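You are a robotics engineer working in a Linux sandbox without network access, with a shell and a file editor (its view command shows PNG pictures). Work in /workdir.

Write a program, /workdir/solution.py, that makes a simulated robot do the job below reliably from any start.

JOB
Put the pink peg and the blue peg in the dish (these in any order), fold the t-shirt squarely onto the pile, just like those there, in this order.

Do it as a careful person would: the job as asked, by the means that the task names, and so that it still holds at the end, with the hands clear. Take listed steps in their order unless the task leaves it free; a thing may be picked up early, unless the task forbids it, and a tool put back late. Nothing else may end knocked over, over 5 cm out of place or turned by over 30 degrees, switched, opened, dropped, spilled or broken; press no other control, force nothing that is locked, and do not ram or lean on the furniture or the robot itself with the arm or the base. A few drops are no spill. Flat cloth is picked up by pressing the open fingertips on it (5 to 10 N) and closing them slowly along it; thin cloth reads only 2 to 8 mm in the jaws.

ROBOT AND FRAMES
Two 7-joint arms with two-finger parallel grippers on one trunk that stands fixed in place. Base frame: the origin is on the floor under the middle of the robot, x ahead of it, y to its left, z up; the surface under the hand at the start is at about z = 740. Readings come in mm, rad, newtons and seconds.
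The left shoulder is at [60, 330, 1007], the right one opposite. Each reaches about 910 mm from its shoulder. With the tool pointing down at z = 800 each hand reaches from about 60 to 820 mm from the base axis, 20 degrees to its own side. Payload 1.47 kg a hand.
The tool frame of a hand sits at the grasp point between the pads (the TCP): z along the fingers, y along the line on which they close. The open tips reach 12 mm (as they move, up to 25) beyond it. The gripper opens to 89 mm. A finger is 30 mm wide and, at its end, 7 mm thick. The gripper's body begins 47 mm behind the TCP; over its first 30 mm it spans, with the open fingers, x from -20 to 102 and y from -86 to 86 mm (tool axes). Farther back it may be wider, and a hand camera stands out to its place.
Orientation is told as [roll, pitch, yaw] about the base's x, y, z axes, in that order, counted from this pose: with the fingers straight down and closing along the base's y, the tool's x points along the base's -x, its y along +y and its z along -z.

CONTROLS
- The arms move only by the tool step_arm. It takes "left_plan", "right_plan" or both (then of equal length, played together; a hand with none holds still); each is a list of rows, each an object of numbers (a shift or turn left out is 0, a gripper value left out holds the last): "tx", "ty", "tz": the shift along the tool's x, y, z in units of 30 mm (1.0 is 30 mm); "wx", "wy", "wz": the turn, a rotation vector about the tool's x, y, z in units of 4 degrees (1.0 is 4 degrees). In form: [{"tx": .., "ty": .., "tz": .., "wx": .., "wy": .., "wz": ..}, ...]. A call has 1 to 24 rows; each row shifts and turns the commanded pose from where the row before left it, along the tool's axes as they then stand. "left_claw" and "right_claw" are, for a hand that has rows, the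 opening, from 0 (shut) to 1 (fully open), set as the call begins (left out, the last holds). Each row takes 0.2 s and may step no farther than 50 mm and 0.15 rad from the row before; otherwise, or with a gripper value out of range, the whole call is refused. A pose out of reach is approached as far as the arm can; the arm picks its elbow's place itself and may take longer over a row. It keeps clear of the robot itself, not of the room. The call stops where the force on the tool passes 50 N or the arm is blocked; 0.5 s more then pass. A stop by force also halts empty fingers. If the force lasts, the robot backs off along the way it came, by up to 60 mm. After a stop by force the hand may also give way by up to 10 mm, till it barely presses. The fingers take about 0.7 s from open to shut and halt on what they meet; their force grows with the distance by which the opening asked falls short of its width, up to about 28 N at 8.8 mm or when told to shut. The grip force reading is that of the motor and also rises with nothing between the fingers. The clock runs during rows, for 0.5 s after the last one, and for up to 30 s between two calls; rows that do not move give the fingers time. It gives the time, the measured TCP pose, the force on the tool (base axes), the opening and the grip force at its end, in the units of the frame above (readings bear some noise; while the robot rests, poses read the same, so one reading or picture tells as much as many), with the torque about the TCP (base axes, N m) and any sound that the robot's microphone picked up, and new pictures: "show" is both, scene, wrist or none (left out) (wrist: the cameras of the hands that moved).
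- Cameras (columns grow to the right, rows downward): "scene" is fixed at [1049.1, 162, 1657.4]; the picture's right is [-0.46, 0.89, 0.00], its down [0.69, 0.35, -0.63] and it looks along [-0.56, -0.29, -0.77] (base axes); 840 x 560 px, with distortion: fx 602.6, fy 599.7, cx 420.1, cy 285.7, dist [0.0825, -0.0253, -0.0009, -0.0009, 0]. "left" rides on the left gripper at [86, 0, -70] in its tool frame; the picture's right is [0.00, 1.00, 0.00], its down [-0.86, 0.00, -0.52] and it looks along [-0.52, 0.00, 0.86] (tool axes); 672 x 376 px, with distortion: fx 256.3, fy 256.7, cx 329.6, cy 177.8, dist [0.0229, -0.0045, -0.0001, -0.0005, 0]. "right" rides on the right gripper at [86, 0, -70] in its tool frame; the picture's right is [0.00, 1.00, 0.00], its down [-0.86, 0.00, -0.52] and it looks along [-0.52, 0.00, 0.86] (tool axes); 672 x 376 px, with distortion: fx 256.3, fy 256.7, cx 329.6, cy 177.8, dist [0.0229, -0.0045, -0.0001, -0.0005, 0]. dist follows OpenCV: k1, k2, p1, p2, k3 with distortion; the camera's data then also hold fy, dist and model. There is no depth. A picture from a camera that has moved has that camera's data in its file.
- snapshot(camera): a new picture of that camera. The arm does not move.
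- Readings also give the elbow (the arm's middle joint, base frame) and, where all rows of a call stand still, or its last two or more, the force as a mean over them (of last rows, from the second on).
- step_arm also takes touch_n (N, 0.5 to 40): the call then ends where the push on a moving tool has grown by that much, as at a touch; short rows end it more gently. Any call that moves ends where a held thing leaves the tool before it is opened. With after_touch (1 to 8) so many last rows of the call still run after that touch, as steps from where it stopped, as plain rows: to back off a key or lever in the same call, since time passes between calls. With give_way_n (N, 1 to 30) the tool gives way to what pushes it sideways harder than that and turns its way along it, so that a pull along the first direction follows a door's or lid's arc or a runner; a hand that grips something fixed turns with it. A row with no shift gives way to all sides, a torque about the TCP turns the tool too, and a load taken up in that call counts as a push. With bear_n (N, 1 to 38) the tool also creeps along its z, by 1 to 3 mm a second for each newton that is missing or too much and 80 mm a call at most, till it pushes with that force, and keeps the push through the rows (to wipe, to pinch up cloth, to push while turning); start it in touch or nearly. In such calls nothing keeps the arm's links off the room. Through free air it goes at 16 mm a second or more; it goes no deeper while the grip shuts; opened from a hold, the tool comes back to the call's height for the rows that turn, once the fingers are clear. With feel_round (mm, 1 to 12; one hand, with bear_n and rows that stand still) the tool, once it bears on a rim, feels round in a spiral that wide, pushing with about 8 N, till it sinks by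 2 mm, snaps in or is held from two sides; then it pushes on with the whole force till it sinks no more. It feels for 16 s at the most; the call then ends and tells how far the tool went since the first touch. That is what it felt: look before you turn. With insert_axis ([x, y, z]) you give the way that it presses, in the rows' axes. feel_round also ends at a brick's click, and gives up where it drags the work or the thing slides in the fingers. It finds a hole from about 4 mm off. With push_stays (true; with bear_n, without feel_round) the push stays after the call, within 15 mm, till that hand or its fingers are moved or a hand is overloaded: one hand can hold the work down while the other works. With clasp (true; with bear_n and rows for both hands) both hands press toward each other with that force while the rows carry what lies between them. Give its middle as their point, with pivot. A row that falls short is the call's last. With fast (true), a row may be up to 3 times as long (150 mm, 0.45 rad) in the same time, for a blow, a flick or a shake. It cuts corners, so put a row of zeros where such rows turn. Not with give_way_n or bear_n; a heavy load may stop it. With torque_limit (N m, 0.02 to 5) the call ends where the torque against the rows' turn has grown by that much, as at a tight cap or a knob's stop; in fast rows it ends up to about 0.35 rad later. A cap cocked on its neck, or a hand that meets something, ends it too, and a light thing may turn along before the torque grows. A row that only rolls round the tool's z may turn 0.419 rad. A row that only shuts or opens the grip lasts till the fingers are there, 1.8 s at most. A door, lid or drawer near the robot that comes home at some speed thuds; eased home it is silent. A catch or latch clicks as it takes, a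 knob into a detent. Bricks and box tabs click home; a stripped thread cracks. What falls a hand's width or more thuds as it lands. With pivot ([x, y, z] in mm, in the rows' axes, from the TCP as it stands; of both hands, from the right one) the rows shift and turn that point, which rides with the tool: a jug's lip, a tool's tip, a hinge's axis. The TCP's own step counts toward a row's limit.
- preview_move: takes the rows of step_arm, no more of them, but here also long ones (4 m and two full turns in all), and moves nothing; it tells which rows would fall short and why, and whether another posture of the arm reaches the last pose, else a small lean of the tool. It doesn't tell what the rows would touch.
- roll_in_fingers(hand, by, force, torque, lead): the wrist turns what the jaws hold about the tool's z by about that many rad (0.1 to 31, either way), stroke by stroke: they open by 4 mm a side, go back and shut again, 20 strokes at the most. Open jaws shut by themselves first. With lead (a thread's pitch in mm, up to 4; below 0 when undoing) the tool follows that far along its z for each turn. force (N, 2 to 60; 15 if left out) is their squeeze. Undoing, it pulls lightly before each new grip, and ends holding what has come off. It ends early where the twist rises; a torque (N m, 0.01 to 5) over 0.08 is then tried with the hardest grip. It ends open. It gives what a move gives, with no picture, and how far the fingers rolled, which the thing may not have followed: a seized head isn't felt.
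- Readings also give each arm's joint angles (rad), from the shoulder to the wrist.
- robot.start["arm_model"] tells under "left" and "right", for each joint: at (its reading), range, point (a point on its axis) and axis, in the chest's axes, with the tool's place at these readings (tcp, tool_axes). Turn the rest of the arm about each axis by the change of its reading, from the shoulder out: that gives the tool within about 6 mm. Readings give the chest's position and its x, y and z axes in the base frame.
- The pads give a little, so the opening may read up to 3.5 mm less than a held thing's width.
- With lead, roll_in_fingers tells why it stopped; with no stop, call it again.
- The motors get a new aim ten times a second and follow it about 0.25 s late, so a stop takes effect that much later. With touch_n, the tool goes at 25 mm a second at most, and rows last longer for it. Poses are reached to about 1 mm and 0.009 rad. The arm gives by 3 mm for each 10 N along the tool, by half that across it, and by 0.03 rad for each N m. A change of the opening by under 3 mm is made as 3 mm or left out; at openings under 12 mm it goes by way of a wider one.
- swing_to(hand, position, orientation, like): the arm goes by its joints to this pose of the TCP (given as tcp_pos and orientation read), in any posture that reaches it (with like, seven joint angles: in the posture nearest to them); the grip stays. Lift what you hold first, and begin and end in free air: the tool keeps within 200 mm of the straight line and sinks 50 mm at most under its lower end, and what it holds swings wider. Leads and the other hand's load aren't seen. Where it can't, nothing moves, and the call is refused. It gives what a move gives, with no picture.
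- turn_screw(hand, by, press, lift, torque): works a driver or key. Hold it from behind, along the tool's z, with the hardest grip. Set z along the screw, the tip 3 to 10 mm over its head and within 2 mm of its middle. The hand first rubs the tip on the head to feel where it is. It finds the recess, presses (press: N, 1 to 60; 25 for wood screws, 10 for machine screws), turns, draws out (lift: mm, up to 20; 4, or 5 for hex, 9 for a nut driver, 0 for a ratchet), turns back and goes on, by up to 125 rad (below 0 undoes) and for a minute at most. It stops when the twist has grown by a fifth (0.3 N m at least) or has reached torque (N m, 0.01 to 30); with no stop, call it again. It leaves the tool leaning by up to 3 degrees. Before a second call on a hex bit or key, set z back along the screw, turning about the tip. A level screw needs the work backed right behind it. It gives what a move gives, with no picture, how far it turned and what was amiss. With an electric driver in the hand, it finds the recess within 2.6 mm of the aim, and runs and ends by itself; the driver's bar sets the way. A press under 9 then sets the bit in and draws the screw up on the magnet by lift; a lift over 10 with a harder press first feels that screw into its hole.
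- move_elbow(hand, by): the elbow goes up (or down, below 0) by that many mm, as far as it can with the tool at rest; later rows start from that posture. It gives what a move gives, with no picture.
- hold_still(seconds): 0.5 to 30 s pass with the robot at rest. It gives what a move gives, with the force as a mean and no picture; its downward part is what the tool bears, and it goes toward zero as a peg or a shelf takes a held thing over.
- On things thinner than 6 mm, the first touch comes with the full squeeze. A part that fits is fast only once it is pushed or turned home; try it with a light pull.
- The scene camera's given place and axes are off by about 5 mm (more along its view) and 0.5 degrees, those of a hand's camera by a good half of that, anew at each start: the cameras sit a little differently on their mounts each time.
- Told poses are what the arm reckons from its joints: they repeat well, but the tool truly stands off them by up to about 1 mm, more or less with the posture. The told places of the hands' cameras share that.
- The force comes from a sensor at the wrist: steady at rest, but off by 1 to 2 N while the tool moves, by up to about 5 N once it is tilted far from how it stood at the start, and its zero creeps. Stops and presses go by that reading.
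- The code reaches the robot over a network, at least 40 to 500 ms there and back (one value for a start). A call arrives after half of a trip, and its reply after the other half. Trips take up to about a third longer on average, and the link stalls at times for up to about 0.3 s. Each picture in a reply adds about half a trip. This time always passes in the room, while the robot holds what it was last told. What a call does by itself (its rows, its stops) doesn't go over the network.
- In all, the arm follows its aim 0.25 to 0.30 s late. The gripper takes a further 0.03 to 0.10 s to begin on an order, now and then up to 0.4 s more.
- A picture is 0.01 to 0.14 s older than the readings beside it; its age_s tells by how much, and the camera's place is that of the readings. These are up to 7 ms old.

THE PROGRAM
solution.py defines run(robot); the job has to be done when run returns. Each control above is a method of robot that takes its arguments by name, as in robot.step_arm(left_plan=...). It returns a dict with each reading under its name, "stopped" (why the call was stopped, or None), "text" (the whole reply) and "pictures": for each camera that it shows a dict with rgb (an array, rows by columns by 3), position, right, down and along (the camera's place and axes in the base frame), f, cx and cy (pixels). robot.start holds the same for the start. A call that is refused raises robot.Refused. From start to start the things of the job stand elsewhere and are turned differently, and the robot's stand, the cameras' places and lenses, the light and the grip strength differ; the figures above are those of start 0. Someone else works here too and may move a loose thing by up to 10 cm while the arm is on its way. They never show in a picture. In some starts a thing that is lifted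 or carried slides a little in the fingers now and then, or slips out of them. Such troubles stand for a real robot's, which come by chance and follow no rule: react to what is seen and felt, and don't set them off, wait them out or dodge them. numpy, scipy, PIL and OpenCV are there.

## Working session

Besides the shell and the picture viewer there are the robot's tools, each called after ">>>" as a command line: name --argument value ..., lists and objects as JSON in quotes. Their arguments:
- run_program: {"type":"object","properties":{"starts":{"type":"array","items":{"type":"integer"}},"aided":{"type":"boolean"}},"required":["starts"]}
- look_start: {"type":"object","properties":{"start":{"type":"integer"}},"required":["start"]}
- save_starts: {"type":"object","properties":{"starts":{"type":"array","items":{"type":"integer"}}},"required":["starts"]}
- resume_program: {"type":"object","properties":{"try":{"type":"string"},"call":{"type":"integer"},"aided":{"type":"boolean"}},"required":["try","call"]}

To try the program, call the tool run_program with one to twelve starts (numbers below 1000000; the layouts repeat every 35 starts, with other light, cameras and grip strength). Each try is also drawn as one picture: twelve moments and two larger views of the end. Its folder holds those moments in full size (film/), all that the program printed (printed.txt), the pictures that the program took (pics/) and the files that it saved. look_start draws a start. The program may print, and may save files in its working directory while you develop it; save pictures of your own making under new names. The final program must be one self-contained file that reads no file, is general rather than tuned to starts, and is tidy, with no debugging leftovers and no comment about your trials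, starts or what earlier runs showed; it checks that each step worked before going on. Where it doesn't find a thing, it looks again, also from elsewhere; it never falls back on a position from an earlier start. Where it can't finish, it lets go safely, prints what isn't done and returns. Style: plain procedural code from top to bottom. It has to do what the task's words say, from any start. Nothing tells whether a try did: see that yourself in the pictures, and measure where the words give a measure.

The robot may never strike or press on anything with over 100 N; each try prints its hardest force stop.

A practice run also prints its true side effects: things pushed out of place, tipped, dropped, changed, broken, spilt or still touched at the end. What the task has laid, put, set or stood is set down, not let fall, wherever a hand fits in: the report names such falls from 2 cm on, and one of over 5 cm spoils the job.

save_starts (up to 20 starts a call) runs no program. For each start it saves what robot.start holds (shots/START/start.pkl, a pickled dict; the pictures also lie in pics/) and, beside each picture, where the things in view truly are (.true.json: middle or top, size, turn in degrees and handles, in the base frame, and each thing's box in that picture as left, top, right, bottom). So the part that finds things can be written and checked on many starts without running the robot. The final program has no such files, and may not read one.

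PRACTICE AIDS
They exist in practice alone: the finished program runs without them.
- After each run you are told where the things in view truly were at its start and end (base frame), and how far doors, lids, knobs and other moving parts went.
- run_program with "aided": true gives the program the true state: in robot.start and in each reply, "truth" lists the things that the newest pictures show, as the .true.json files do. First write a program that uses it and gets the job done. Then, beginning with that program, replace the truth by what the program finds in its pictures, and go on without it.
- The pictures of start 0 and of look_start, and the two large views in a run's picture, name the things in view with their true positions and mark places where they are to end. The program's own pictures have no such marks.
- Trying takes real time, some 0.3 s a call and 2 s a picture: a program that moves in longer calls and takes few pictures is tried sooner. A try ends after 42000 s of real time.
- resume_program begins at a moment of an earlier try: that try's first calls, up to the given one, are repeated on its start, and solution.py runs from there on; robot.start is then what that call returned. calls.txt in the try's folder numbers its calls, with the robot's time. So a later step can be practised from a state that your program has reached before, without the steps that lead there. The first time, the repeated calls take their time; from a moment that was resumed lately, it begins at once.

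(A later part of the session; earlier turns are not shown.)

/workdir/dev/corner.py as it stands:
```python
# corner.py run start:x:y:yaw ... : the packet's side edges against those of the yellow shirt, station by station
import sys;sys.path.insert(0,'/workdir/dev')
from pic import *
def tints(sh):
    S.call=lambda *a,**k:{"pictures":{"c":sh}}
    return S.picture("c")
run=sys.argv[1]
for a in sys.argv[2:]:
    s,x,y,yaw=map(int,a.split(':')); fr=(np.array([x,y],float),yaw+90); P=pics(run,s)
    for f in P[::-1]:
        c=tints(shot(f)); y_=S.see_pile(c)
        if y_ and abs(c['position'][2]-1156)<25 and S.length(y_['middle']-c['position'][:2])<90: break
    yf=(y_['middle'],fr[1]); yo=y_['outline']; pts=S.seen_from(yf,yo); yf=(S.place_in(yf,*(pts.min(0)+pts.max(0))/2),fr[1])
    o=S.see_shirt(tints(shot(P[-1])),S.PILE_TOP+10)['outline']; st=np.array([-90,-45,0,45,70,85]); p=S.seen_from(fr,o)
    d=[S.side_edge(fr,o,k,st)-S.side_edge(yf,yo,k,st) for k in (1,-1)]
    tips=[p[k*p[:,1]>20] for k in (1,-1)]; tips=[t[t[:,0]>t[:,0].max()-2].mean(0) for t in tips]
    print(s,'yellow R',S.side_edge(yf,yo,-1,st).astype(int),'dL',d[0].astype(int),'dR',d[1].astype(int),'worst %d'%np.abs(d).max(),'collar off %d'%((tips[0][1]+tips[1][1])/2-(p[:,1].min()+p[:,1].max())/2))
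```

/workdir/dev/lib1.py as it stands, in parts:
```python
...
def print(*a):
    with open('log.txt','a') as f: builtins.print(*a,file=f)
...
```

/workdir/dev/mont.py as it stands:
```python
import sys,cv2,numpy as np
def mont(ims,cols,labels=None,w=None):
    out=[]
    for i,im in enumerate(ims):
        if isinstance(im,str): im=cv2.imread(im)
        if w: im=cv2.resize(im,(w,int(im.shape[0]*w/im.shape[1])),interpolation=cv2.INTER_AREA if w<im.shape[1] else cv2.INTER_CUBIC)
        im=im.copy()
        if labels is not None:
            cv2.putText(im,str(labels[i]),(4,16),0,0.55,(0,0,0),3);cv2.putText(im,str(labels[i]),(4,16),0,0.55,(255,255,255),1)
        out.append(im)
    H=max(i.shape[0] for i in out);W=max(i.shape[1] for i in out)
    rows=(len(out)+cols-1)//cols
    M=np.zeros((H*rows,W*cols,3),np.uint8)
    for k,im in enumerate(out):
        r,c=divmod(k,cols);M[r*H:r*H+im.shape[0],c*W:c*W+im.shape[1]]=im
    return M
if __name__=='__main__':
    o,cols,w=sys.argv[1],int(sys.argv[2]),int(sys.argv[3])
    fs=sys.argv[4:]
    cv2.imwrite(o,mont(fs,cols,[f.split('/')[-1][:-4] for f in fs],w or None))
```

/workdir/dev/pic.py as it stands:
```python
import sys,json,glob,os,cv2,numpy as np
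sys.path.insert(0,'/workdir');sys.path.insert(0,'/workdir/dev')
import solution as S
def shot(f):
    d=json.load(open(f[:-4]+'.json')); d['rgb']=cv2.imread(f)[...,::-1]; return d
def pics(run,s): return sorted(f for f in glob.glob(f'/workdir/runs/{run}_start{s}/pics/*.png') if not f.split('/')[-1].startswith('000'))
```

View /workdir/viz/a.jpg

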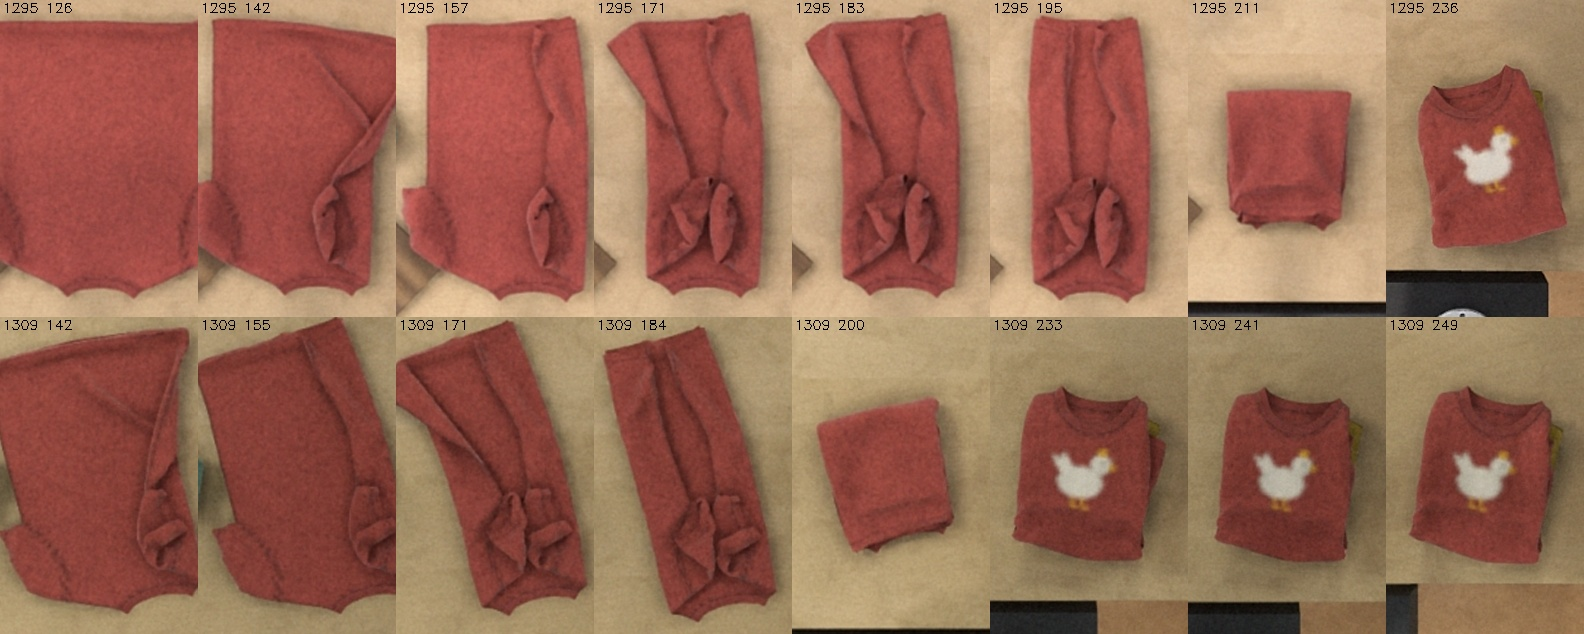

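```bash
cd /workdir && sed -i "s/if y_ and abs(c\['position'\]\[2\]-1156)<25 and S.length(y_\['middle'\]-c\['position'\]\[:2\])<90: break/if y_ and S.length(y_['middle']-c['position'][:2])<150: break/" dev/corner.py && python dev/corner.py 031 1295:353:-369:-82 1297:340:-440:-93 1299:374:-331:-112 1300:403:-331:-87 1302:449:-283:-101 1303:388:10:-74 1307:431:-333:-98 1309:349:-589:-104 1315:430:-371:-117 1321:331:-109:-82 1326:378:53:-114 1328:375:-276:-110
```

```text
1295 yellow R [83 86 88 88 88 88] dL [14  8  6  7  0 -2] dR [  9   3   0  -6 -12 -18] worst 18 collar off 11
1297 yellow R [83 85 87 88 87 88] dL [10 12  9  4 -5 -7] dR [9 7 9 7 5 1] worst 12 collar off -6
1299 yellow R [85 87 88 89 87 89] dL [ 8 12 11 14 10 13] dR [  0  -4  -6  -8 -10 -14] worst 14 collar off 5
1300 yellow R [86 88 88 89 88 89] dL [17 17 15 17  7  1] dR [-1 -1  4  8  8  4] worst 17 collar off -8
1302 yellow R [84 86 88 89 88 88] dL [15 15 11  9  6  5] dR [ 2  0 -1 -5 -5 -5] worst 15 collar off -6
1303 yellow R [82 85 87 88 87 87] dL [5 7 5 9 5 5] dR [14 14 12  5 -3 -9] worst 14 collar off 0
1307 yellow R [83 85 86 86 87 87] dL [ 8 12 10  8  7  7] dR [-4 -4 -2  0  0 -4] worst 12 collar off -3
1309 yellow R [91 91 89 87 85 85] dL [15 15 12 12  8  9] dR [  1  -5  -3 -12 -18 -20] worst 20 collar off 2
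1315 yellow R [85 86 88 89 88 88] dL [15 15 16 14 12 12] dR [  3   0  -1  -4  -7 -11] worst 16 collar off 2
1321 yellow R [83 85 87 87 87 87] dL [  0  -2  -4 -11 -12 -12] dR [14 11  8  8  6  3] worst 14 collar off -2
1326 yellow R [83 85 87 88 87 87] dL [12 15 13 14 12 12] dR [ 10   5   2  -7 -10 -12] worst 15 collar off 0
1328 yellow R [80 83 85 87 88 88] dL [15 14 12 10  7  5] dR [  6   3   1  -5  -8 -12] worst 15 collar off 3
```

>>> run_program --starts '[1376,1378,1380,1381,1383,1386,1388,1389,1392,1393,1395,1397]' --aided false

```text
start 1376: the program ran to its end; ended at 350 s after 200 calls; force stops 0; side effects: none; picture: runs/032_start1376/film.png
truly, at the start (base frame, mm): pink peg middle [279.0, 207.0, 754.0], turned -103.0 degrees; line dish top [527.0, 271.0, 744.0], turned -80.0 degrees; blue peg middle [348.0, 192.0, 754.0], turned -103.0 degrees; red t-shirt middle [694.0, -474.0, 772.0], its own corners (two of the hem, then the upper outer ends) [[615.0, -484.0, 741.0], [687.0, -471.0, 741.0], [749.0, -570.0, 741.0], [634.0, -401.0, 741.0]], the middle of its top edge [779.0, -492.0, 745.0], 20% lying open; dish middle [527.0, 271.0, 760.0], turned -80.0 degrees; wooden mat middle [314.0, 200.0, 743.0], turned -103.0 degrees; folded yellow t-shirt middle [330.0, -396.0, 771.0], turned -92.0 degrees; folded blue t-shirt middle [340.0, -395.0, 750.0], turned -95.0 degrees
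truly, at the end (base frame, mm): pink peg middle [511.0, 265.0, 752.0], turned -81.0 degrees; line dish top [527.0, 271.0, 744.0], turned -80.0 degrees; blue peg middle [536.0, 270.0, 752.0], turned -81.0 degrees; red t-shirt middle [320.0, -400.0, 798.0], its own corners (two of the hem, then the upper outer ends) [[403.0, -343.0, 786.0], [394.0, -430.0, 787.0], [327.0, -457.0, 804.0], [328.0, -374.0, 794.0]], the middle of its top edge [439.0, -414.0, 783.0], 27% lying open; folded yellow t-shirt middle [330.0, -396.0, 771.0], turned -92.0 degrees; folded blue t-shirt middle [340.0, -395.0, 750.0], turned -95.0 degrees

start 1378: the program ran to its end; ended at 307 s after 186 calls; force stops 0; side effects: none; picture: runs/032_start1378/film.png
truly, at the start (base frame, mm): pink peg middle [338.0, 221.0, 754.0], turned -9.0 degrees; line dish top [540.0, 284.0, 744.0], turned -118.0 degrees; blue peg middle [348.0, 290.0, 754.0], turned -9.0 degrees; red t-shirt middle [748.0, -454.0, 772.0], its own corners (two of the hem, then the upper outer ends) [[671.0, -434.0, 741.0], [743.0, -448.0, 741.0], [765.0, -563.0, 741.0], [719.0, -364.0, 741.0]], the middle of its top edge [821.0, -501.0, 745.0], 20% lying open; folded yellow t-shirt middle [417.0, -333.0, 771.0], turned -112.0 degrees; folded blue t-shirt middle [426.0, -329.0, 750.0], turned -114.0 degrees; wooden mat middle [343.0, 255.0, 743.0], turned -9.0 degrees; dish middle [540.0, 284.0, 760.0], turned -118.0 degrees
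truly, at the end (base frame, mm): pink peg middle [520.0, 296.0, 752.0], turned 62.0 degrees; line dish top [537.0, 285.0, 744.0], turned -118.0 degrees; blue peg middle [545.0, 280.0, 752.0], turned 61.0 degrees; red t-shirt middle [411.0, -331.0, 796.0], its own corners (two of the hem, then the upper outer ends) [[530.0, -297.0, 786.0], [470.0, -393.0, 794.0], [424.0, -407.0, 799.0], [437.0, -309.0, 801.0]], the middle of its top edge [521.0, -368.0, 783.0], 28% lying open; folded yellow t-shirt middle [417.0, -333.0, 771.0], turned -112.0 degrees; folded blue t-shirt middle [426.0, -329.0, 750.0], turned -114.0 degrees

start 1380: the program ran to its end; ended at 310 s after 188 calls; force stops 0; side effects: none; picture: runs/032_start1380/film.png
truly, at the start (base frame, mm): pink peg middle [384.0, 315.0, 754.0], turned 3.0 degrees; line dish top [565.0, 262.0, 744.0], turned -111.0 degrees; blue peg middle [380.0, 385.0, 754.0], turned 3.0 degrees; red t-shirt middle [755.0, -432.0, 772.0], its own corners (two of the hem, then the upper outer ends) [[676.0, -436.0, 741.0], [748.0, -428.0, 741.0], [804.0, -531.0, 741.0], [701.0, -355.0, 741.0]], the middle of its top edge [839.0, -455.0, 745.0], 20% lying open; dish middle [565.0, 262.0, 760.0], turned -111.0 degrees; wooden mat middle [382.0, 350.0, 743.0], turned 3.0 degrees; folded yellow t-shirt middle [453.0, -320.0, 771.0], turned -59.0 degrees; folded blue t-shirt middle [459.0, -315.0, 750.0], turned -62.0 degrees
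truly, at the end (base frame, mm): pink peg middle [547.0, 270.0, 752.0], turned 69.0 degrees; line dish top [564.0, 263.0, 744.0], turned -111.0 degrees; blue peg middle [576.0, 259.0, 752.0], turned 70.0 degrees; red t-shirt middle [447.0, -331.0, 797.0], its own corners (two of the hem, then the upper outer ends) [[497.0, -245.0, 786.0], [538.0, -319.0, 787.0], [506.0, -380.0, 798.0], [432.0, -302.0, 790.0]], the middle of its top edge [544.0, -275.0, 783.0], 27% lying open; wooden mat middle [382.0, 350.0, 743.0], turned 3.0 degrees; folded yellow t-shirt middle [453.0, -320.0, 771.0], turned -59.0 degrees

start 1381: the program ran to its end; ended at 329 s after 189 calls; force stops 0; side effects: none; picture: runs/032_start1381/film.png
truly, at the start (base frame, mm): pink peg middle [335.0, 284.0, 754.0], turned 29.0 degrees; line dish top [489.0, 312.0, 744.0], turned -82.0 degrees; blue peg middle [301.0, 345.0, 754.0], turned 29.0 degrees; red t-shirt middle [682.0, -352.0, 772.0], its own corners (two of the hem, then the upper outer ends) [[605.0, -332.0, 741.0], [677.0, -346.0, 741.0], [699.0, -461.0, 741.0], [653.0, -262.0, 741.0]], the middle of its top edge [755.0, -399.0, 745.0], 21% lying open; folded yellow t-shirt middle [361.0, -293.0, 771.0], turned -85.0 degrees; folded blue t-shirt middle [373.0, -286.0, 750.0], turned -87.0 degrees; dish middle [489.0, 312.0, 760.0], turned -82.0 degrees; wooden mat middle [318.0, 315.0, 743.0], turned 29.0 degrees
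truly, at the end (base frame, mm): pink peg middle [476.0, 308.0, 752.0], turned -82.0 degrees; line dish top [490.0, 312.0, 744.0], turned -82.0 degrees; blue peg middle [506.0, 312.0, 752.0], turned -82.0 degrees; red t-shirt middle [350.0, -292.0, 796.0], its own corners (two of the hem, then the upper outer ends) [[445.0, -245.0, 789.0], [461.0, -329.0, 797.0], [394.0, -342.0, 795.0], [342.0, -255.0, 798.0]], the middle of its top edge [457.0, -279.0, 783.0], 26% lying open

start 1383: the program ran to its end; ended at 413 s after 187 calls; force stops 0; side effects: none; picture: runs/032_start1383/film.png
truly, at the start (base frame, mm): pink peg middle [382.0, 270.0, 754.0], turned 8.0 degrees; line dish top [566.0, 234.0, 744.0], turned -117.0 degrees; blue peg middle [372.0, 339.0, 754.0], turned 8.0 degrees; red t-shirt middle [725.0, -401.0, 772.0], its own corners (two of the hem, then the upper outer ends) [[646.0, -408.0, 741.0], [718.0, -398.0, 741.0], [777.0, -499.0, 741.0], [668.0, -326.0, 741.0]], the middle of its top edge [809.0, -422.0, 745.0], 20% lying open; wooden mat middle [377.0, 304.0, 743.0], turned 8.0 degrees; dish middle [566.0, 234.0, 760.0], turned -117.0 degrees; folded yellow t-shirt middle [402.0, -398.0, 771.0], turned -76.0 degrees; folded blue t-shirt middle [412.0, -386.0, 750.0], turned -79.0 degrees
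truly, at the end (base frame, mm): pink peg middle [553.0, 242.0, 752.0], turned 63.0 degrees; line dish top [566.0, 234.0, 744.0], turned -117.0 degrees; blue peg middle [579.0, 229.0, 752.0], turned 63.0 degrees; red t-shirt middle [390.0, -403.0, 797.0], its own corners (two of the hem, then the upper outer ends) [[456.0, -348.0, 789.0], [465.0, -408.0, 787.0], [414.0, -446.0, 791.0], [375.0, -369.0, 793.0]], the middle of its top edge [505.0, -372.0, 783.0], 28% lying open; folded yellow t-shirt middle [402.0, -398.0, 771.0], turned -76.0 degrees; folded blue t-shirt middle [412.0, -386.0, 750.0], turned -79.0 degrees

start 1386: the program ran to its end; ended at 367 s after 201 calls; force stops 0; side effects: none; picture: runs/032_start1386/film.png
truly, at the start (base frame, mm): pink peg middle [329.0, 339.0, 754.0], turned -96.0 degrees; line dish top [551.0, 272.0, 744.0], turned -68.0 degrees; blue peg middle [398.0, 331.0, 754.0], turned -96.0 degrees; red t-shirt middle [685.0, -410.0, 772.0], its own corners (two of the hem, then the upper outer ends) [[606.0, -407.0, 741.0], [679.0, -405.0, 741.0], [725.0, -513.0, 741.0], [638.0, -328.0, 741.0]], the middle of its top edge [766.0, -440.0, 745.0], 20% lying open; folded yellow t-shirt middle [453.0, -343.0, 771.0], turned -96.0 degrees; folded blue t-shirt middle [463.0, -346.0, 750.0], turned -99.0 degrees; dish middle [551.0, 272.0, 760.0], turned -68.0 degrees; wooden mat middle [363.0, 335.0, 743.0], turned -96.0 degrees
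truly, at the end (base frame, mm): pink peg middle [532.0, 263.0, 752.0], turned 112.0 degrees; line dish top [548.0, 271.0, 744.0], turned -68.0 degrees; blue peg middle [559.0, 275.0, 752.0], turned 112.0 degrees; red t-shirt middle [447.0, -343.0, 797.0], its own corners (two of the hem, then the upper outer ends) [[528.0, -318.0, 786.0], [504.0, -388.0, 788.0], [453.0, -376.0, 794.0], [445.0, -317.0, 791.0]], the middle of its top edge [570.0, -356.0, 779.0], 29% lying open; folded yellow t-shirt middle [453.0, -343.0, 771.0], turned -96.0 degrees; folded blue t-shirt middle [463.0, -346.0, 750.0], turned -99.0 degrees; wooden mat middle [363.0, 336.0, 743.0], turned -96.0 degrees

start 1388: the program ran to its end; ended at 382 s after 183 calls; force stops 0; side effects: none; picture: runs/032_start1388/film.png
truly, at the start (base frame, mm): pink peg middle [290.0, 409.0, 754.0], turned -162.0 degrees; line dish top [544.0, 271.0, 744.0], turned -106.0 degrees; blue peg middle [312.0, 343.0, 754.0], turned -162.0 degrees; red t-shirt middle [712.0, -413.0, 772.0], its own corners (two of the hem, then the upper outer ends) [[636.0, -390.0, 741.0], [707.0, -408.0, 741.0], [724.0, -523.0, 741.0], [688.0, -322.0, 741.0]], the middle of its top edge [783.0, -464.0, 745.0], 20% lying open; dish middle [544.0, 271.0, 760.0], turned -106.0 degrees; wooden mat middle [301.0, 376.0, 743.0], turned -162.0 degrees; folded yellow t-shirt middle [353.0, -319.0, 771.0], turned -96.0 degrees; folded blue t-shirt middle [363.0, -322.0, 750.0], turned -99.0 degrees
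truly, at the end (base frame, mm): pink peg middle [528.0, 276.0, 752.0], turned -106.0 degrees; line dish top [544.0, 271.0, 744.0], turned -106.0 degrees; blue peg middle [558.0, 268.0, 752.0], turned -104.0 degrees; red t-shirt middle [325.0, -318.0, 797.0], its own corners (two of the hem, then the upper outer ends) [[424.0, -294.0, 791.0], [413.0, -378.0, 787.0], [373.0, -300.0, 805.0], [322.0, -310.0, 798.0]], the middle of its top edge [435.0, -321.0, 783.0], 27% lying open; wooden mat middle [302.0, 376.0, 743.0], turned -162.0 degrees; folded yellow t-shirt middle [353.0, -319.0, 771.0], turned -96.0 degrees

start 1389: the program ran to its end; ended at 357 s after 194 calls; force stops 0; side effects: none; picture: runs/032_start1389/film.png
truly, at the start (base frame, mm): pink peg middle [267.0, 218.0, 754.0], turned -89.0 degrees; line dish top [457.0, 294.0, 744.0], turned 96.0 degrees; blue peg middle [337.0, 219.0, 754.0], turned -89.0 degrees; red t-shirt middle [687.0, -444.0, 772.0], its own corners (two of the hem, then the upper outer ends) [[608.0, -452.0, 741.0], [680.0, -441.0, 741.0], [740.0, -541.0, 741.0], [629.0, -369.0, 741.0]], the middle of its top edge [771.0, -464.0, 745.0], 21% lying open; wooden mat middle [302.0, 219.0, 743.0], turned -89.0 degrees; folded yellow t-shirt middle [364.0, -353.0, 771.0], turned -80.0 degrees; dish middle [457.0, 294.0, 760.0], turned 96.0 degrees; folded blue t-shirt middle [375.0, -341.0, 750.0], turned -83.0 degrees
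truly, at the end (base frame, mm): pink peg middle [440.0, 289.0, 752.0], turned -83.0 degrees; line dish top [457.0, 294.0, 744.0], turned 96.0 degrees; blue peg middle [470.0, 294.0, 752.0], turned -85.0 degrees; red t-shirt middle [513.0, -27.0, 748.0], its own corners (two of the hem, then the upper outer ends) [[692.0, 104.0, 749.0], [711.0, 45.0, 757.0], [386.0, -102.0, 753.0], [443.0, -54.0, 754.0]], the middle of its top edge [333.0, -109.0, 742.0], 51% lying open; folded yellow t-shirt middle [364.0, -353.0, 771.0], turned -80.0 degrees; folded blue t-shirt middle [375.0, -341.0, 750.0], turned -83.0 degrees
Not done with the t-shirt: folding it in half failed.

start 1392: the program ran to its end; ended at 320 s after 184 calls; force stops 0; side effects: none; picture: runs/032_start1392/film.png
truly, at the start (base frame, mm): pink peg middle [310.0, 332.0, 754.0], turned -44.0 degrees; line dish top [511.0, 389.0, 744.0], turned -93.0 degrees; blue peg middle [359.0, 382.0, 754.0], turned -44.0 degrees; red t-shirt middle [633.0, -376.0, 772.0], its own corners (two of the hem, then the upper outer ends) [[554.0, -377.0, 741.0], [627.0, -372.0, 741.0], [679.0, -476.0, 741.0], [582.0, -297.0, 741.0]], the middle of its top edge [716.0, -402.0, 745.0], 20% lying open; folded yellow t-shirt middle [349.0, -295.0, 771.0], turned -97.0 degrees; folded blue t-shirt middle [359.0, -298.0, 750.0], turned -99.0 degrees; wooden mat middle [334.0, 357.0, 743.0], turned -44.0 degrees; dish middle [511.0, 389.0, 760.0], turned -93.0 degrees
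truly, at the end (base frame, mm): pink peg middle [485.0, 394.0, 752.0], turned 88.0 degrees; line dish top [505.0, 389.0, 744.0], turned -92.0 degrees; blue peg middle [514.0, 392.0, 752.0], turned 88.0 degrees; red t-shirt middle [317.0, -290.0, 796.0], its own corners (two of the hem, then the upper outer ends) [[419.0, -252.0, 796.0], [406.0, -386.0, 784.0], [340.0, -354.0, 791.0], [293.0, -283.0, 803.0]], the middle of its top edge [438.0, -277.0, 783.0], 27% lying open; dish middle [505.0, 389.0, 760.0], turned -92.0 degrees; wooden mat middle [335.0, 357.0, 743.0], turned -44.0 degrees
Not done with the t-shirt: laying it squarely on the pile failed.

start 1393: the program ran to its end; ended at 375 s after 189 calls; force stops 0; side effects: none; picture: runs/032_start1393/film.png
truly, at the start (base frame, mm): pink peg middle [332.0, 333.0, 754.0], turned 79.0 degrees; line dish top [494.0, 419.0, 744.0], turned -98.0 degrees; blue peg middle [263.0, 347.0, 754.0], turned 79.0 degrees; red t-shirt middle [716.0, -403.0, 772.0], its own corners (two of the hem, then the upper outer ends) [[637.0, -396.0, 741.0], [710.0, -398.0, 741.0], [751.0, -508.0, 741.0], [673.0, -319.0, 741.0]], the middle of its top edge [796.0, -437.0, 745.0], 21% lying open; folded yellow t-shirt middle [334.0, -330.0, 771.0], turned -94.0 degrees; folded blue t-shirt middle [344.0, -331.0, 750.0], turned -97.0 degrees; wooden mat middle [298.0, 340.0, 743.0], turned 79.0 degrees; dish middle [494.0, 419.0, 760.0], turned -98.0 degrees
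truly, at the end (base frame, mm): pink peg middle [480.0, 422.0, 752.0], turned 83.0 degrees; line dish top [493.0, 419.0, 744.0], turned -98.0 degrees; blue peg middle [507.0, 418.0, 752.0], turned 82.0 degrees; red t-shirt middle [323.0, -330.0, 797.0], its own corners (two of the hem, then the upper outer ends) [[394.0, -275.0, 789.0], [386.0, -372.0, 789.0], [338.0, -375.0, 799.0], [337.0, -287.0, 800.0]], the middle of its top edge [445.0, -342.0, 783.0], 29% lying open; dish middle [493.0, 419.0, 760.0], turned -98.0 degrees; folded yellow t-shirt middle [334.0, -332.0, 771.0], turned -94.0 degrees; folded blue t-shirt middle [344.0, -333.0, 750.0], turned -97.0 degrees

start 1395: the program ran to its end; ended at 310 s after 189 calls; force stops 0; side effects: none; picture: runs/032_start1395/film.png
truly, at the start (base frame, mm): pink peg middle [327.0, 242.0, 754.0], turned -61.0 degrees; line dish top [561.0, 275.0, 744.0], turned -113.0 degrees; blue peg middle [388.0, 276.0, 754.0], turned -61.0 degrees; red t-shirt middle [698.0, -401.0, 772.0], its own corners (two of the hem, then the upper outer ends) [[627.0, -436.0, 741.0], [691.0, -400.0, 741.0], [782.0, -473.0, 741.0], [618.0, -351.0, 741.0]], the middle of its top edge [784.0, -390.0, 745.0], 21% lying open; folded yellow t-shirt middle [433.0, -355.0, 771.0], turned -116.0 degrees; folded blue t-shirt middle [442.0, -351.0, 750.0], turned -119.0 degrees; wooden mat middle [357.0, 259.0, 743.0], turned -61.0 degrees; dish middle [561.0, 275.0, 760.0], turned -113.0 degrees
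truly, at the end (base frame, mm): pink peg middle [548.0, 283.0, 752.0], turned 66.0 degrees; line dish top [561.0, 275.0, 744.0], turned -113.0 degrees; blue peg middle [574.0, 272.0, 752.0], turned 66.0 degrees; red t-shirt middle [426.0, -344.0, 797.0], its own corners (two of the hem, then the upper outer ends) [[506.0, -344.0, 787.0], [464.0, -441.0, 787.0], [439.0, -332.0, 799.0], [438.0, -344.0, 799.0]], the middle of its top edge [529.0, -402.0, 783.0], 29% lying open; folded yellow t-shirt middle [433.0, -355.0, 771.0], turned -116.0 degrees; folded blue t-shirt middle [442.0, -351.0, 750.0], turned -119.0 degrees

start 1397: the program ran to its end; ended at 307 s after 183 calls; force stops 0; side effects: none; picture: runs/032_start1397/film.png
truly, at the start (base frame, mm): pink peg middle [347.0, 149.0, 754.0], turned -83.0 degrees; line dish top [561.0, 186.0, 744.0], turned -79.0 degrees; blue peg middle [416.0, 158.0, 754.0], turned -83.0 degrees; red t-shirt middle [755.0, -572.0, 772.0], its own corners (two of the hem, then the upper outer ends) [[676.0, -569.0, 741.0], [749.0, -567.0, 741.0], [795.0, -675.0, 741.0], [708.0, -490.0, 741.0]], the middle of its top edge [836.0, -602.0, 745.0], 21% lying open; folded yellow t-shirt middle [435.0, -405.0, 771.0], turned -92.0 degrees; folded blue t-shirt middle [445.0, -404.0, 750.0], turned -95.0 degrees; wooden mat middle [381.0, 154.0, 743.0], turned -83.0 degrees; dish middle [561.0, 186.0, 760.0], turned -79.0 degrees
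truly, at the end (base frame, mm): pink peg middle [545.0, 181.0, 752.0], turned -79.0 degrees; line dish top [560.0, 186.0, 744.0], turned -79.0 degrees; blue peg middle [575.0, 187.0, 752.0], turned -78.0 degrees; red t-shirt middle [421.0, -403.0, 796.0], its own corners (two of the hem, then the upper outer ends) [[521.0, -370.0, 788.0], [514.0, -451.0, 789.0], [457.0, -476.0, 793.0], [426.0, -399.0, 800.0]], the middle of its top edge [536.0, -404.0, 783.0], 27% lying open; folded yellow t-shirt middle [435.0, -405.0, 771.0], turned -92.0 degrees; folded blue t-shirt middle [445.0, -404.0, 750.0], turned -95.0 degrees
```

```bash
cd /workdir; rm -f viz/a.jpg; python dev/meas.py 032 1376:330:-396:-92 1378:417:-333:-112 1380:453:-320:-59 1381:361:-293:-85 1383:402:-398:-76 1386:453:-343:-96 1388:353:-319:-96 1392:349:-295:-97 1393:334:-332:-94 1395:433:-355:-116 1397:435:-405:-92 | cut -c1-95; python -c "
import cv2; im=cv2.imread('viz/a.jpg'); cv2.imwrite('viz/meas32.jpg',cv2.resize(im,None,fx=.8,fy=.8,interpolation=cv2.INTER_AREA))"; rm viz/a.jpg; python dev/stages.py 032 8 1389 1392 1388; python - <<'PY'
import glob,sys
for d in sorted(glob.glob('runs/032_start*')):
    L=[l.split() for l in open(d+'/calls.txt') if l[0].isdigit()]
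    print(d[-4:],''.join({'step_arm':'.','snapshot':'P','swing_to':'s'}.get(l[3],'?') for l in L))
PY
```

```text
1376 side 1 near -114 far 116 right -98 left 89  size 231x188  worst edge 4 bulge 11 L [84 83 8
1378 side 1 near -111 far 124 right -100 left 102  size 236x203  worst edge 9 bulge 8 L [ 84  8
1380 side 1 near -111 far 113 right -97 left 94  size 225x192  worst edge 3 bulge 11 L [83 79 8
1381 side -1 near -110 far 117 right -95 left 100  size 228x196  worst edge 5 bulge 7 L [91 92 
1383 side 1 near -116 far 116 right -94 left 91  size 232x185  worst edge 3 bulge 6 L [89 90 90
1386 side 1 near -106 far 122 right -95 left 96  size 228x192  worst edge 8 bulge 5 L [89 93 93
1388 side 1 near -131 far 90 right -95 left 95  size 221x190  worst edge 24 bulge 5 L [ 85  85 
1392 side -1 near -131 far 104 right -98 left 92  size 235x190  worst edge 16 bulge 32 L [82 82
1393 side 1 near -114 far 124 right -99 left 101  size 239x200  worst edge 9 bulge 11 L [ 79  8
1395 side 1 near -114 far 113 right -88 left 110  size 228x198  worst edge 15 bulge 8 L [103 10
1397 side -1 near -116 far 110 right -88 left 95  size 227x183  worst edge 5 bulge 5 L [87 88 9
1376 ssPP.sP......P....s.PPPP.sP......P....s.PPPPPssPsPsPs.......s.Pss................ss.Pss.........ss.Ps.....P...s.Ps.......s.Pss.....P...ssPss.......ssPss........ss.PsPsPss...........ss.Ps...s.Ps...s.Ps
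1378 ssPP.sP......P....s.PPPP.sP......P....s.PPPPPssPsPsPs.......s.Pss..............ss.Pss.........ss.Pss.....P...ssPss.......ssPs.....P...s.Ps.......s.Pss........ss.Pss.PsPss...........ss.Ps
1380 ssPP.sP......P....s.PPPP.sP......P....s.PPPPPssPsPsPs.......s.Pss................ss.Pss.........ss.Pss.....P...ssPss.......ssPs.....P...s.Ps.......s.Pss........ss.Pss.PsPss...........ss.Ps
1381 ssPP.sP......P....s.PPPP.sP......P....s.PPPPPssPsPsPs.......s.Pss.................ss.Pss.........ss.Pss.....P...ssPss.......ssPs.....P...s.Ps.......s.Pss........ss.Pss.PsPss...........ss.Ps
1383 ssPP.sP......P....s.PPPP.sP......P....s.PPPPPssPsPsPs.......s.Pss.................ss.Pss.........ss.Ps.....P...s.Ps.......s.Pss.....P...ssPss.......ssPss........ss.PsPsPss...........ss.Ps
1386 ssPP.sP......P....s.PPPP.sP......s.PP.sP......P....s.PPPPPssPsPsPs.......s.Pss................ss.Pss.........ss.Pss.....P...ssPss.......ssPs.....P...s.Ps.......s.Pss........ss.Pss.PsPss...........ss.Ps
1388 ssPP.sP......P....s.PPPP.sP......P....s.PPPPPssPsPsPs.......s.Pss.............ss.Pss.........ss.Ps.....P...s.Ps.......s.Pss.....P...ssPss.......ssPss........ss.PsPsPss...........ss.Ps
1389 ssPP.sP......P....s.PPPP.sP......P....s.PPPPPssPsPsPs.......s.Pss..............ss.Pss.........ss.Ps.....P...s.Ps.......s.Pss.....P...ssPss.......ssPs......ss.Ps......ss.Ps......ss.Ps
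1392 ssPP.sP......P....s.PPPP.sP......P....s.PPPPPssPsPsPs.......s.Pss................ss.Pss.........ss.Pss.....P...ssPss.......ssPs.....P...s.Pss........ss.Pss.PsPss...........ss.Ps...s.Ps
1393 ssPP.sP......P....s.PPPP.sP......P....s.PPPPPssPsPsPs.......s.Pss.................ss.Pss.........ss.Pss.....P...ssPss.......ssPs.....P...s.Ps.......s.Pss........ss.Pss.PsPss...........ss.Ps
1395 ssPP.sP......P....s.PPPP.sP......P....s.PPPPPssPsPsPs.......s.Pss................ss.Pss.........ss.Ps.....P...ss.Pss.......s.Pss.....P...s.Ps.......ssPss........ss.Pss.PsPss...........ss.Ps
1397 ssPP.sP......P....s.PPPP.sP......P....s.PPPPPssPsPsPs.......s.Pss.............ss.Pss.........ss.Ps.....P...s.Ps.......s.Pss.....P...ssPss.......ssPss........ss.PsPsPss...........ss.Ps
```

View /workdir/viz/meas32.jpg

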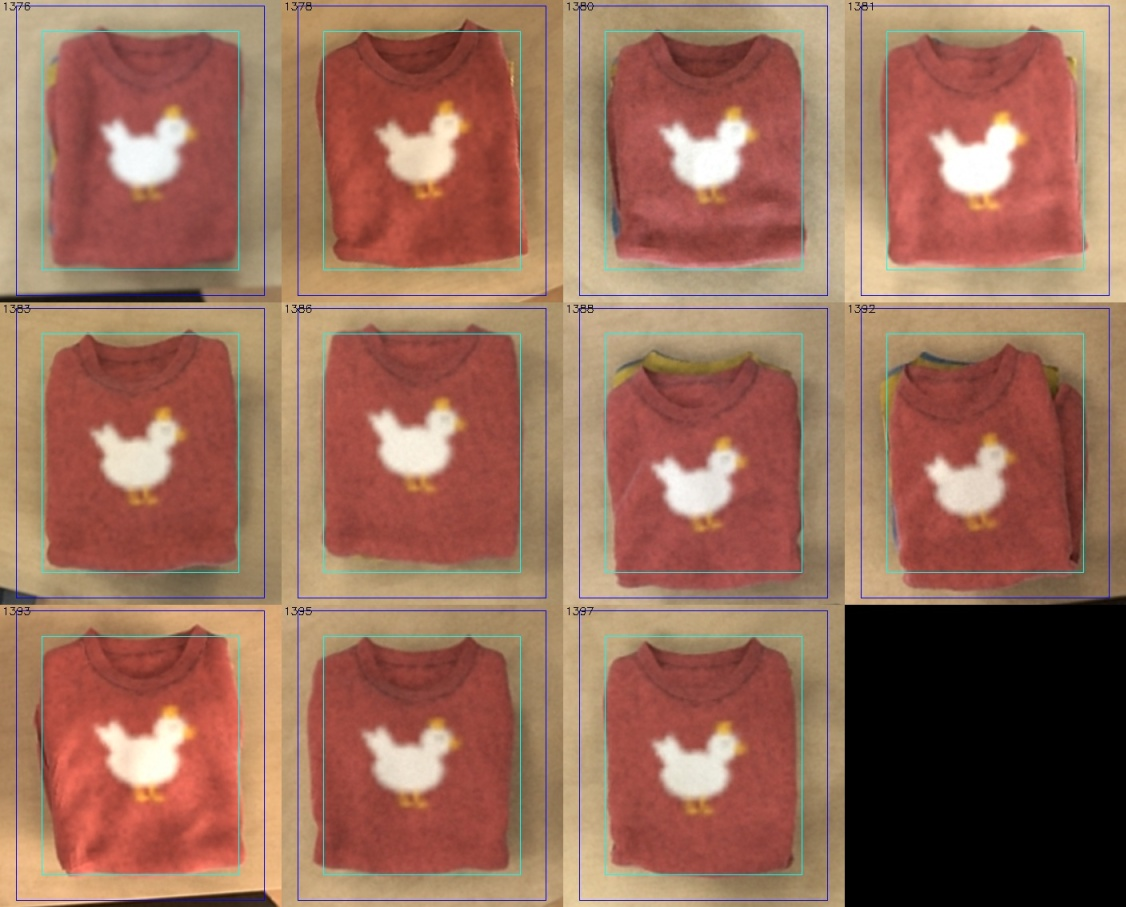

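View /workdir/viz/a.jpg

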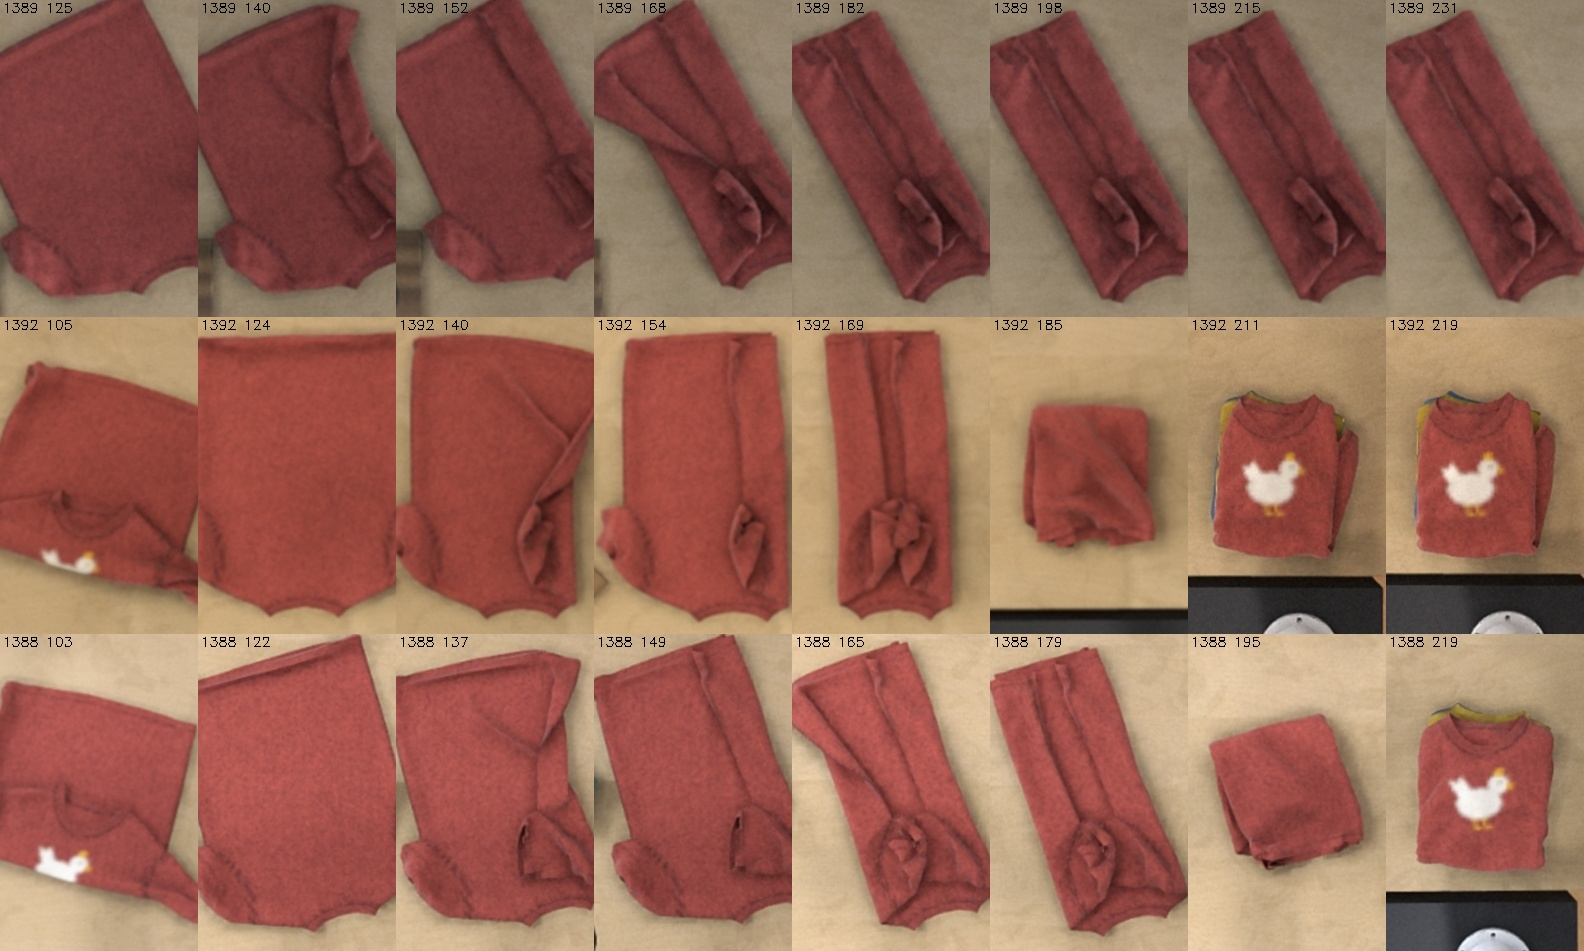

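```bash
cd /workdir && sed -n 156,175p runs/032_start1389/calls.txt | tr '\n' ';'; echo; python - <<'PY'
import sys,re,glob;sys.path.insert(0,'/workdir/dev')
B={l.split()[0]:[int(x) for x in re.findall(r'(\d+)@',l)] for l in open('/tmp/bulges.txt')}
for run in ('018','019','020'):
  for d in sorted(glob.glob(f'runs/{run}_start*')):
    L=open(d+'/log.txt').read().split('\n'); i=[k for k,l in enumerate(L) if l.startswith('STRIP')]
    if not i: continue
    seg=L[i[0]:i[0]+16]; w=[re.findall(r'w(-?[\d.]+)',l) for l in seg if l.startswith('#') and ' l [' in l and ' r [' in l]
    w=[x for x in w if float(x[0])<15]
    j=[k for k,l in enumerate(L) if l.startswith('PACKET')][0]; w2=[re.findall(r'w(-?[\d.]+)',l) for l in L[j:j+18] if l.startswith('#') and ' l [' in l and ' r [' in l]; w2=[x for x in w2 if float(x[0])<25]
    e=[l for l in L if l.startswith('END')][0]; e=[float(x) for x in re.findall(r'-?\d+\.?\d*',e)][:4]
    pk=[float(x) for x in re.findall(r'-?\d+\.?\d*',L[j])]
    print(run,d[-4:].strip('t'),'hem',*w[0],'packet',*w2[0],'size',pk[3],'near %d far %d'%(e[0],e[2]),'pile x',pk[9],'bulge',B.get(run+'_'+d.split('start')[1]),'REF' if any('REFUSED' in l for l in L) else '')
PY
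```

```text
156 305.8 s swing_to;157 308.4 s swing_to;158 309.9 s step_arm;159 310.4 s snapshot;160 313.3 s swing_to;161 315.3 s step_arm;162 317.2 s step_arm;163 319.2 s step_arm;164 321.2 s step_arm;165 322.8 s step_arm;166 324.7 s step_arm;167 326.7 s swing_to;168 329.2 s swing_to;169 330.8 s step_arm;170 331.2 s snapshot;171 334.3 s swing_to;172 336.3 s step_arm;173 338.3 s step_arm;174 340.3 s step_arm;175 342.3 s step_arm;
018 738 hem 3.2 3.2 packet 5.1 7.6 size 211.9 near -114 far 119 pile x 381.9 bulge [4, 6] 
018 762 hem 3.1 3.9 packet 7.5 5.2 size 218.3 near -125 far 106 pile x 346.5 bulge [7, 9] 
018 910 hem 3.6 3.9 packet 7.5 6.9 size 211.7 near -113 far 119 pile x 352.2 bulge [12, 3] 
018 918 hem 3.6 2.8 packet 6.4 6.4 size 209.7 near -113 far 113 pile x 384.8 bulge [4, 5] REF
018 919 hem 4.3 3.1 packet 6.8 6.0 size 209.2 near -126 far 109 pile x 381.8 bulge [9, 10] 
018 924 hem 3.4 3.4 packet 8.7 6.8 size 213.5 near -113 far 125 pile x 372.3 bulge [3, 5] 
018 928 hem 3.6 3.2 packet 7.9 7.2 size 215.7 near -119 far 109 pile x 399.5 bulge [3, 5] 
018 933 hem 4.5 3.5 packet 7.7 6.1 size 214.0 near -122 far 101 pile x 349.7 bulge [4, 13] 
018 935 hem 2.6 2.6 packet 4.0 4.0 size 218.7 near -112 far 125 pile x 353.7 bulge [8, 29] 
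018 939 hem 4.4 2.4 packet 7.2 6.4 size 218.0 near -115 far 113 pile x 429.3 bulge [2, 7] REF
018 940 hem 2.9 3.2 packet 7.6 6.8 size 207.0 near -121 far 111 pile x 431.2 bulge [8, 2] 
018 944 hem 3.6 2.8 packet 4.8 6.4 size 216.4 near -114 far 118 pile x 447.6 bulge [4, 7] 
019 1015 hem 4.8 3.6 packet 6.4 6.0 size 212.0 near -109 far 125 pile x 352.9 bulge [8, 5] 
019 1023 hem 4.0 4.4 packet 6.4 5.2 size 216.7 near -103 far 125 pile x 389.9 bulge [5, 8] 
019 1032 hem 3.2 3.6 packet 5.2 6.4 size 216.5 near -110 far 121 pile x 334.5 bulge [11, 3] 
019 1048 hem 3.2 3.2 packet 6.1 2.9 size 214.0 near -102 far 124 pile x 380.1 bulge [4, 21] 
019 1053 hem 4.0 4.0 packet 5.2 8.0 size 214.6 near -110 far 120 pile x 381.6 bulge [6, 4] 
019 1059 hem 4.1 4.1 packet 5.9 6.8 size 217.4 near -113 far 113 pile x 384.1 bulge [7, 4] 
019 1060 hem 3.3 5.1 packet 8.1 6.9 size 217.7 near -118 far 115 pile x 385.1 bulge [9, 6] 
019 1064 hem 3.2 3.5 packet 5.1 7.7 size 221.6 near -111 far 129 pile x 381.3 bulge [12, 6] 
019 1075 hem 2.8 2.8 packet 5.6 7.8 size 218.1 near -104 far 125 pile x 354.7 bulge [13, 14] 
019 1077 hem 4.0 4.0 packet 6.0 7.2 size 213.2 near -117 far 120 pile x 346.9 bulge [10, 5] 
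019 1080 hem 3.5 6.5 packet 6.8 7.2 size 215.5 near -115 far 112 pile x 428.4 bulge [3, 3] 
019 1081 hem 3.8 3.8 packet 8.3 5.8 size 217.1 near -115 far 123 pile x 376.5 bulge [3, 6] 
020 1089 hem 4.1 2.9 packet 6.7 7.2 size 213.7 near -123 far 114 pile x 372.8 bulge [5, 7] 
020 1092 hem 3.6 3.2 packet 5.6 6.8 size 213.9 near -122 far 114 pile x 439.9 bulge [18, 6] 
020 1098 hem 3.6 3.9 packet 7.6 5.6 size 212.7 near -115 far 116 pile x 419.5 bulge [2, 9] 
020 1105 hem 3.6 3.6 packet 7.5 6.9 size 214.3 near -123 far 118 pile x 427.0 bulge [3, 26] 
020 1122 hem 3.2 3.6 packet 7.2 8.4 size 219.3 near -116 far 113 pile x 337.0 bulge [6, 5] 
020 1125 hem 4.0 4.5 packet 5.5 7.5 size 217.8 near -106 far 121 pile x 403.0 bulge [10, 4] 
020 1132 hem 3.2 3.2 packet 5.5 5.1 size 220.8 near -111 far 126 pile x 428.6 bulge [9, 6] 
020 1136 hem 3.3 4.1 packet 6.3 6.7 size 215.0 near -113 far 115 pile x 355.7 bulge [15, 7] 
020 1139 hem 4.4 3.7 packet 6.7 7.0 size 208.2 near -115 far 117 pile x 383.5 bulge [5, 7] 
020 1144 hem 6.0 2.4 packet 5.6 6.0 size 220.0 near -106 far 120 pile x 367.1 bulge [7, 6] 
020 1146 hem 4.1 3.2 packet 5.9 7.6 size 216.0 near -113 far 120 pile x 328.1 bulge [3, 4] 
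020 1152 hem 3.6 3.6 packet 6.0 6.3 size 218.1 near -114 far 118 pile x 430.8 bulge [6, 7] 
```

```bash
cd /workdir && grep -h REFUSED runs/0{16,17,18,19,20}_start*/log.txt | cut -c1-330 | head -8; rm -f viz/a.jpg; python - <<'PY'
import sys,glob;sys.path.insert(0,'/workdir/dev')
from pic import *
from mont import *
ims=[];lab=[]
for s,n in ((1392,'185'),(1388,'195')):
    f=[p for p in pics('032',s) if p.split('/')[-1].startswith(n)][0]; im=cv2.imread(f); I=im.astype(int)
    ys,xs=np.nonzero((I[...,2]-I[...,1]>55)&(I[...,1]-I[...,0]<25)); cx,cy=int(np.median(xs)),int(np.median(ys))
    ims.append(cv2.resize(im[cy-90:cy+90,cx-90:cx+90],(420,420),interpolation=cv2.INTER_CUBIC)); lab.append(str(s))
for f in sorted(glob.glob('runs/032_start1389/film/*.png'))[9:11]: ims.append(cv2.resize(cv2.imread(f),(420,280))); lab.append(f[-12:])
ims=[cv2.copyMakeBorder(i,0,420-i.shape[0],0,0,0) for i in ims]
cv2.imwrite('viz/a.jpg',np.hstack(ims))
PY
ls runs/032_start1389/film
```

```text
REFUSED left [400.0, 680.0, 1020.0, 45.0, 0.0, 0.0] it found no way there; nothing moved
REFUSED right [423.2, 21.6, 908.5, 16.5, 0.0, 0.0] it found no way there; nothing moved
REFUSED right [423.2, 21.6, 908.5, 16.5, 0.0, 0.0] it found no way there; nothing moved
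REFUSED right [423.2, 21.6, 908.5, 16.5, 0.0, 0.0] it found no way there; nothing moved
REFUSED right [463.6, 28.1, 908.5, 31.0, 0.0, 0.0] it found no way there; nothing moved
REFUSED right [463.6, 28.1, 908.5, 31.0, 0.0, 0.0] it found no way there; nothing moved
REFUSED right [463.6, 28.1, 908.5, 31.0, 0.0, 0.0] it found no way there; nothing moved
00_0s.png
01_24s.png
02_41s.png
03_66s.png
04_82s.png
05_106s.png
06_129s.png
07_166s.png
08_199s.png
09_249s.png
10_296s.png
11_357s.png
```

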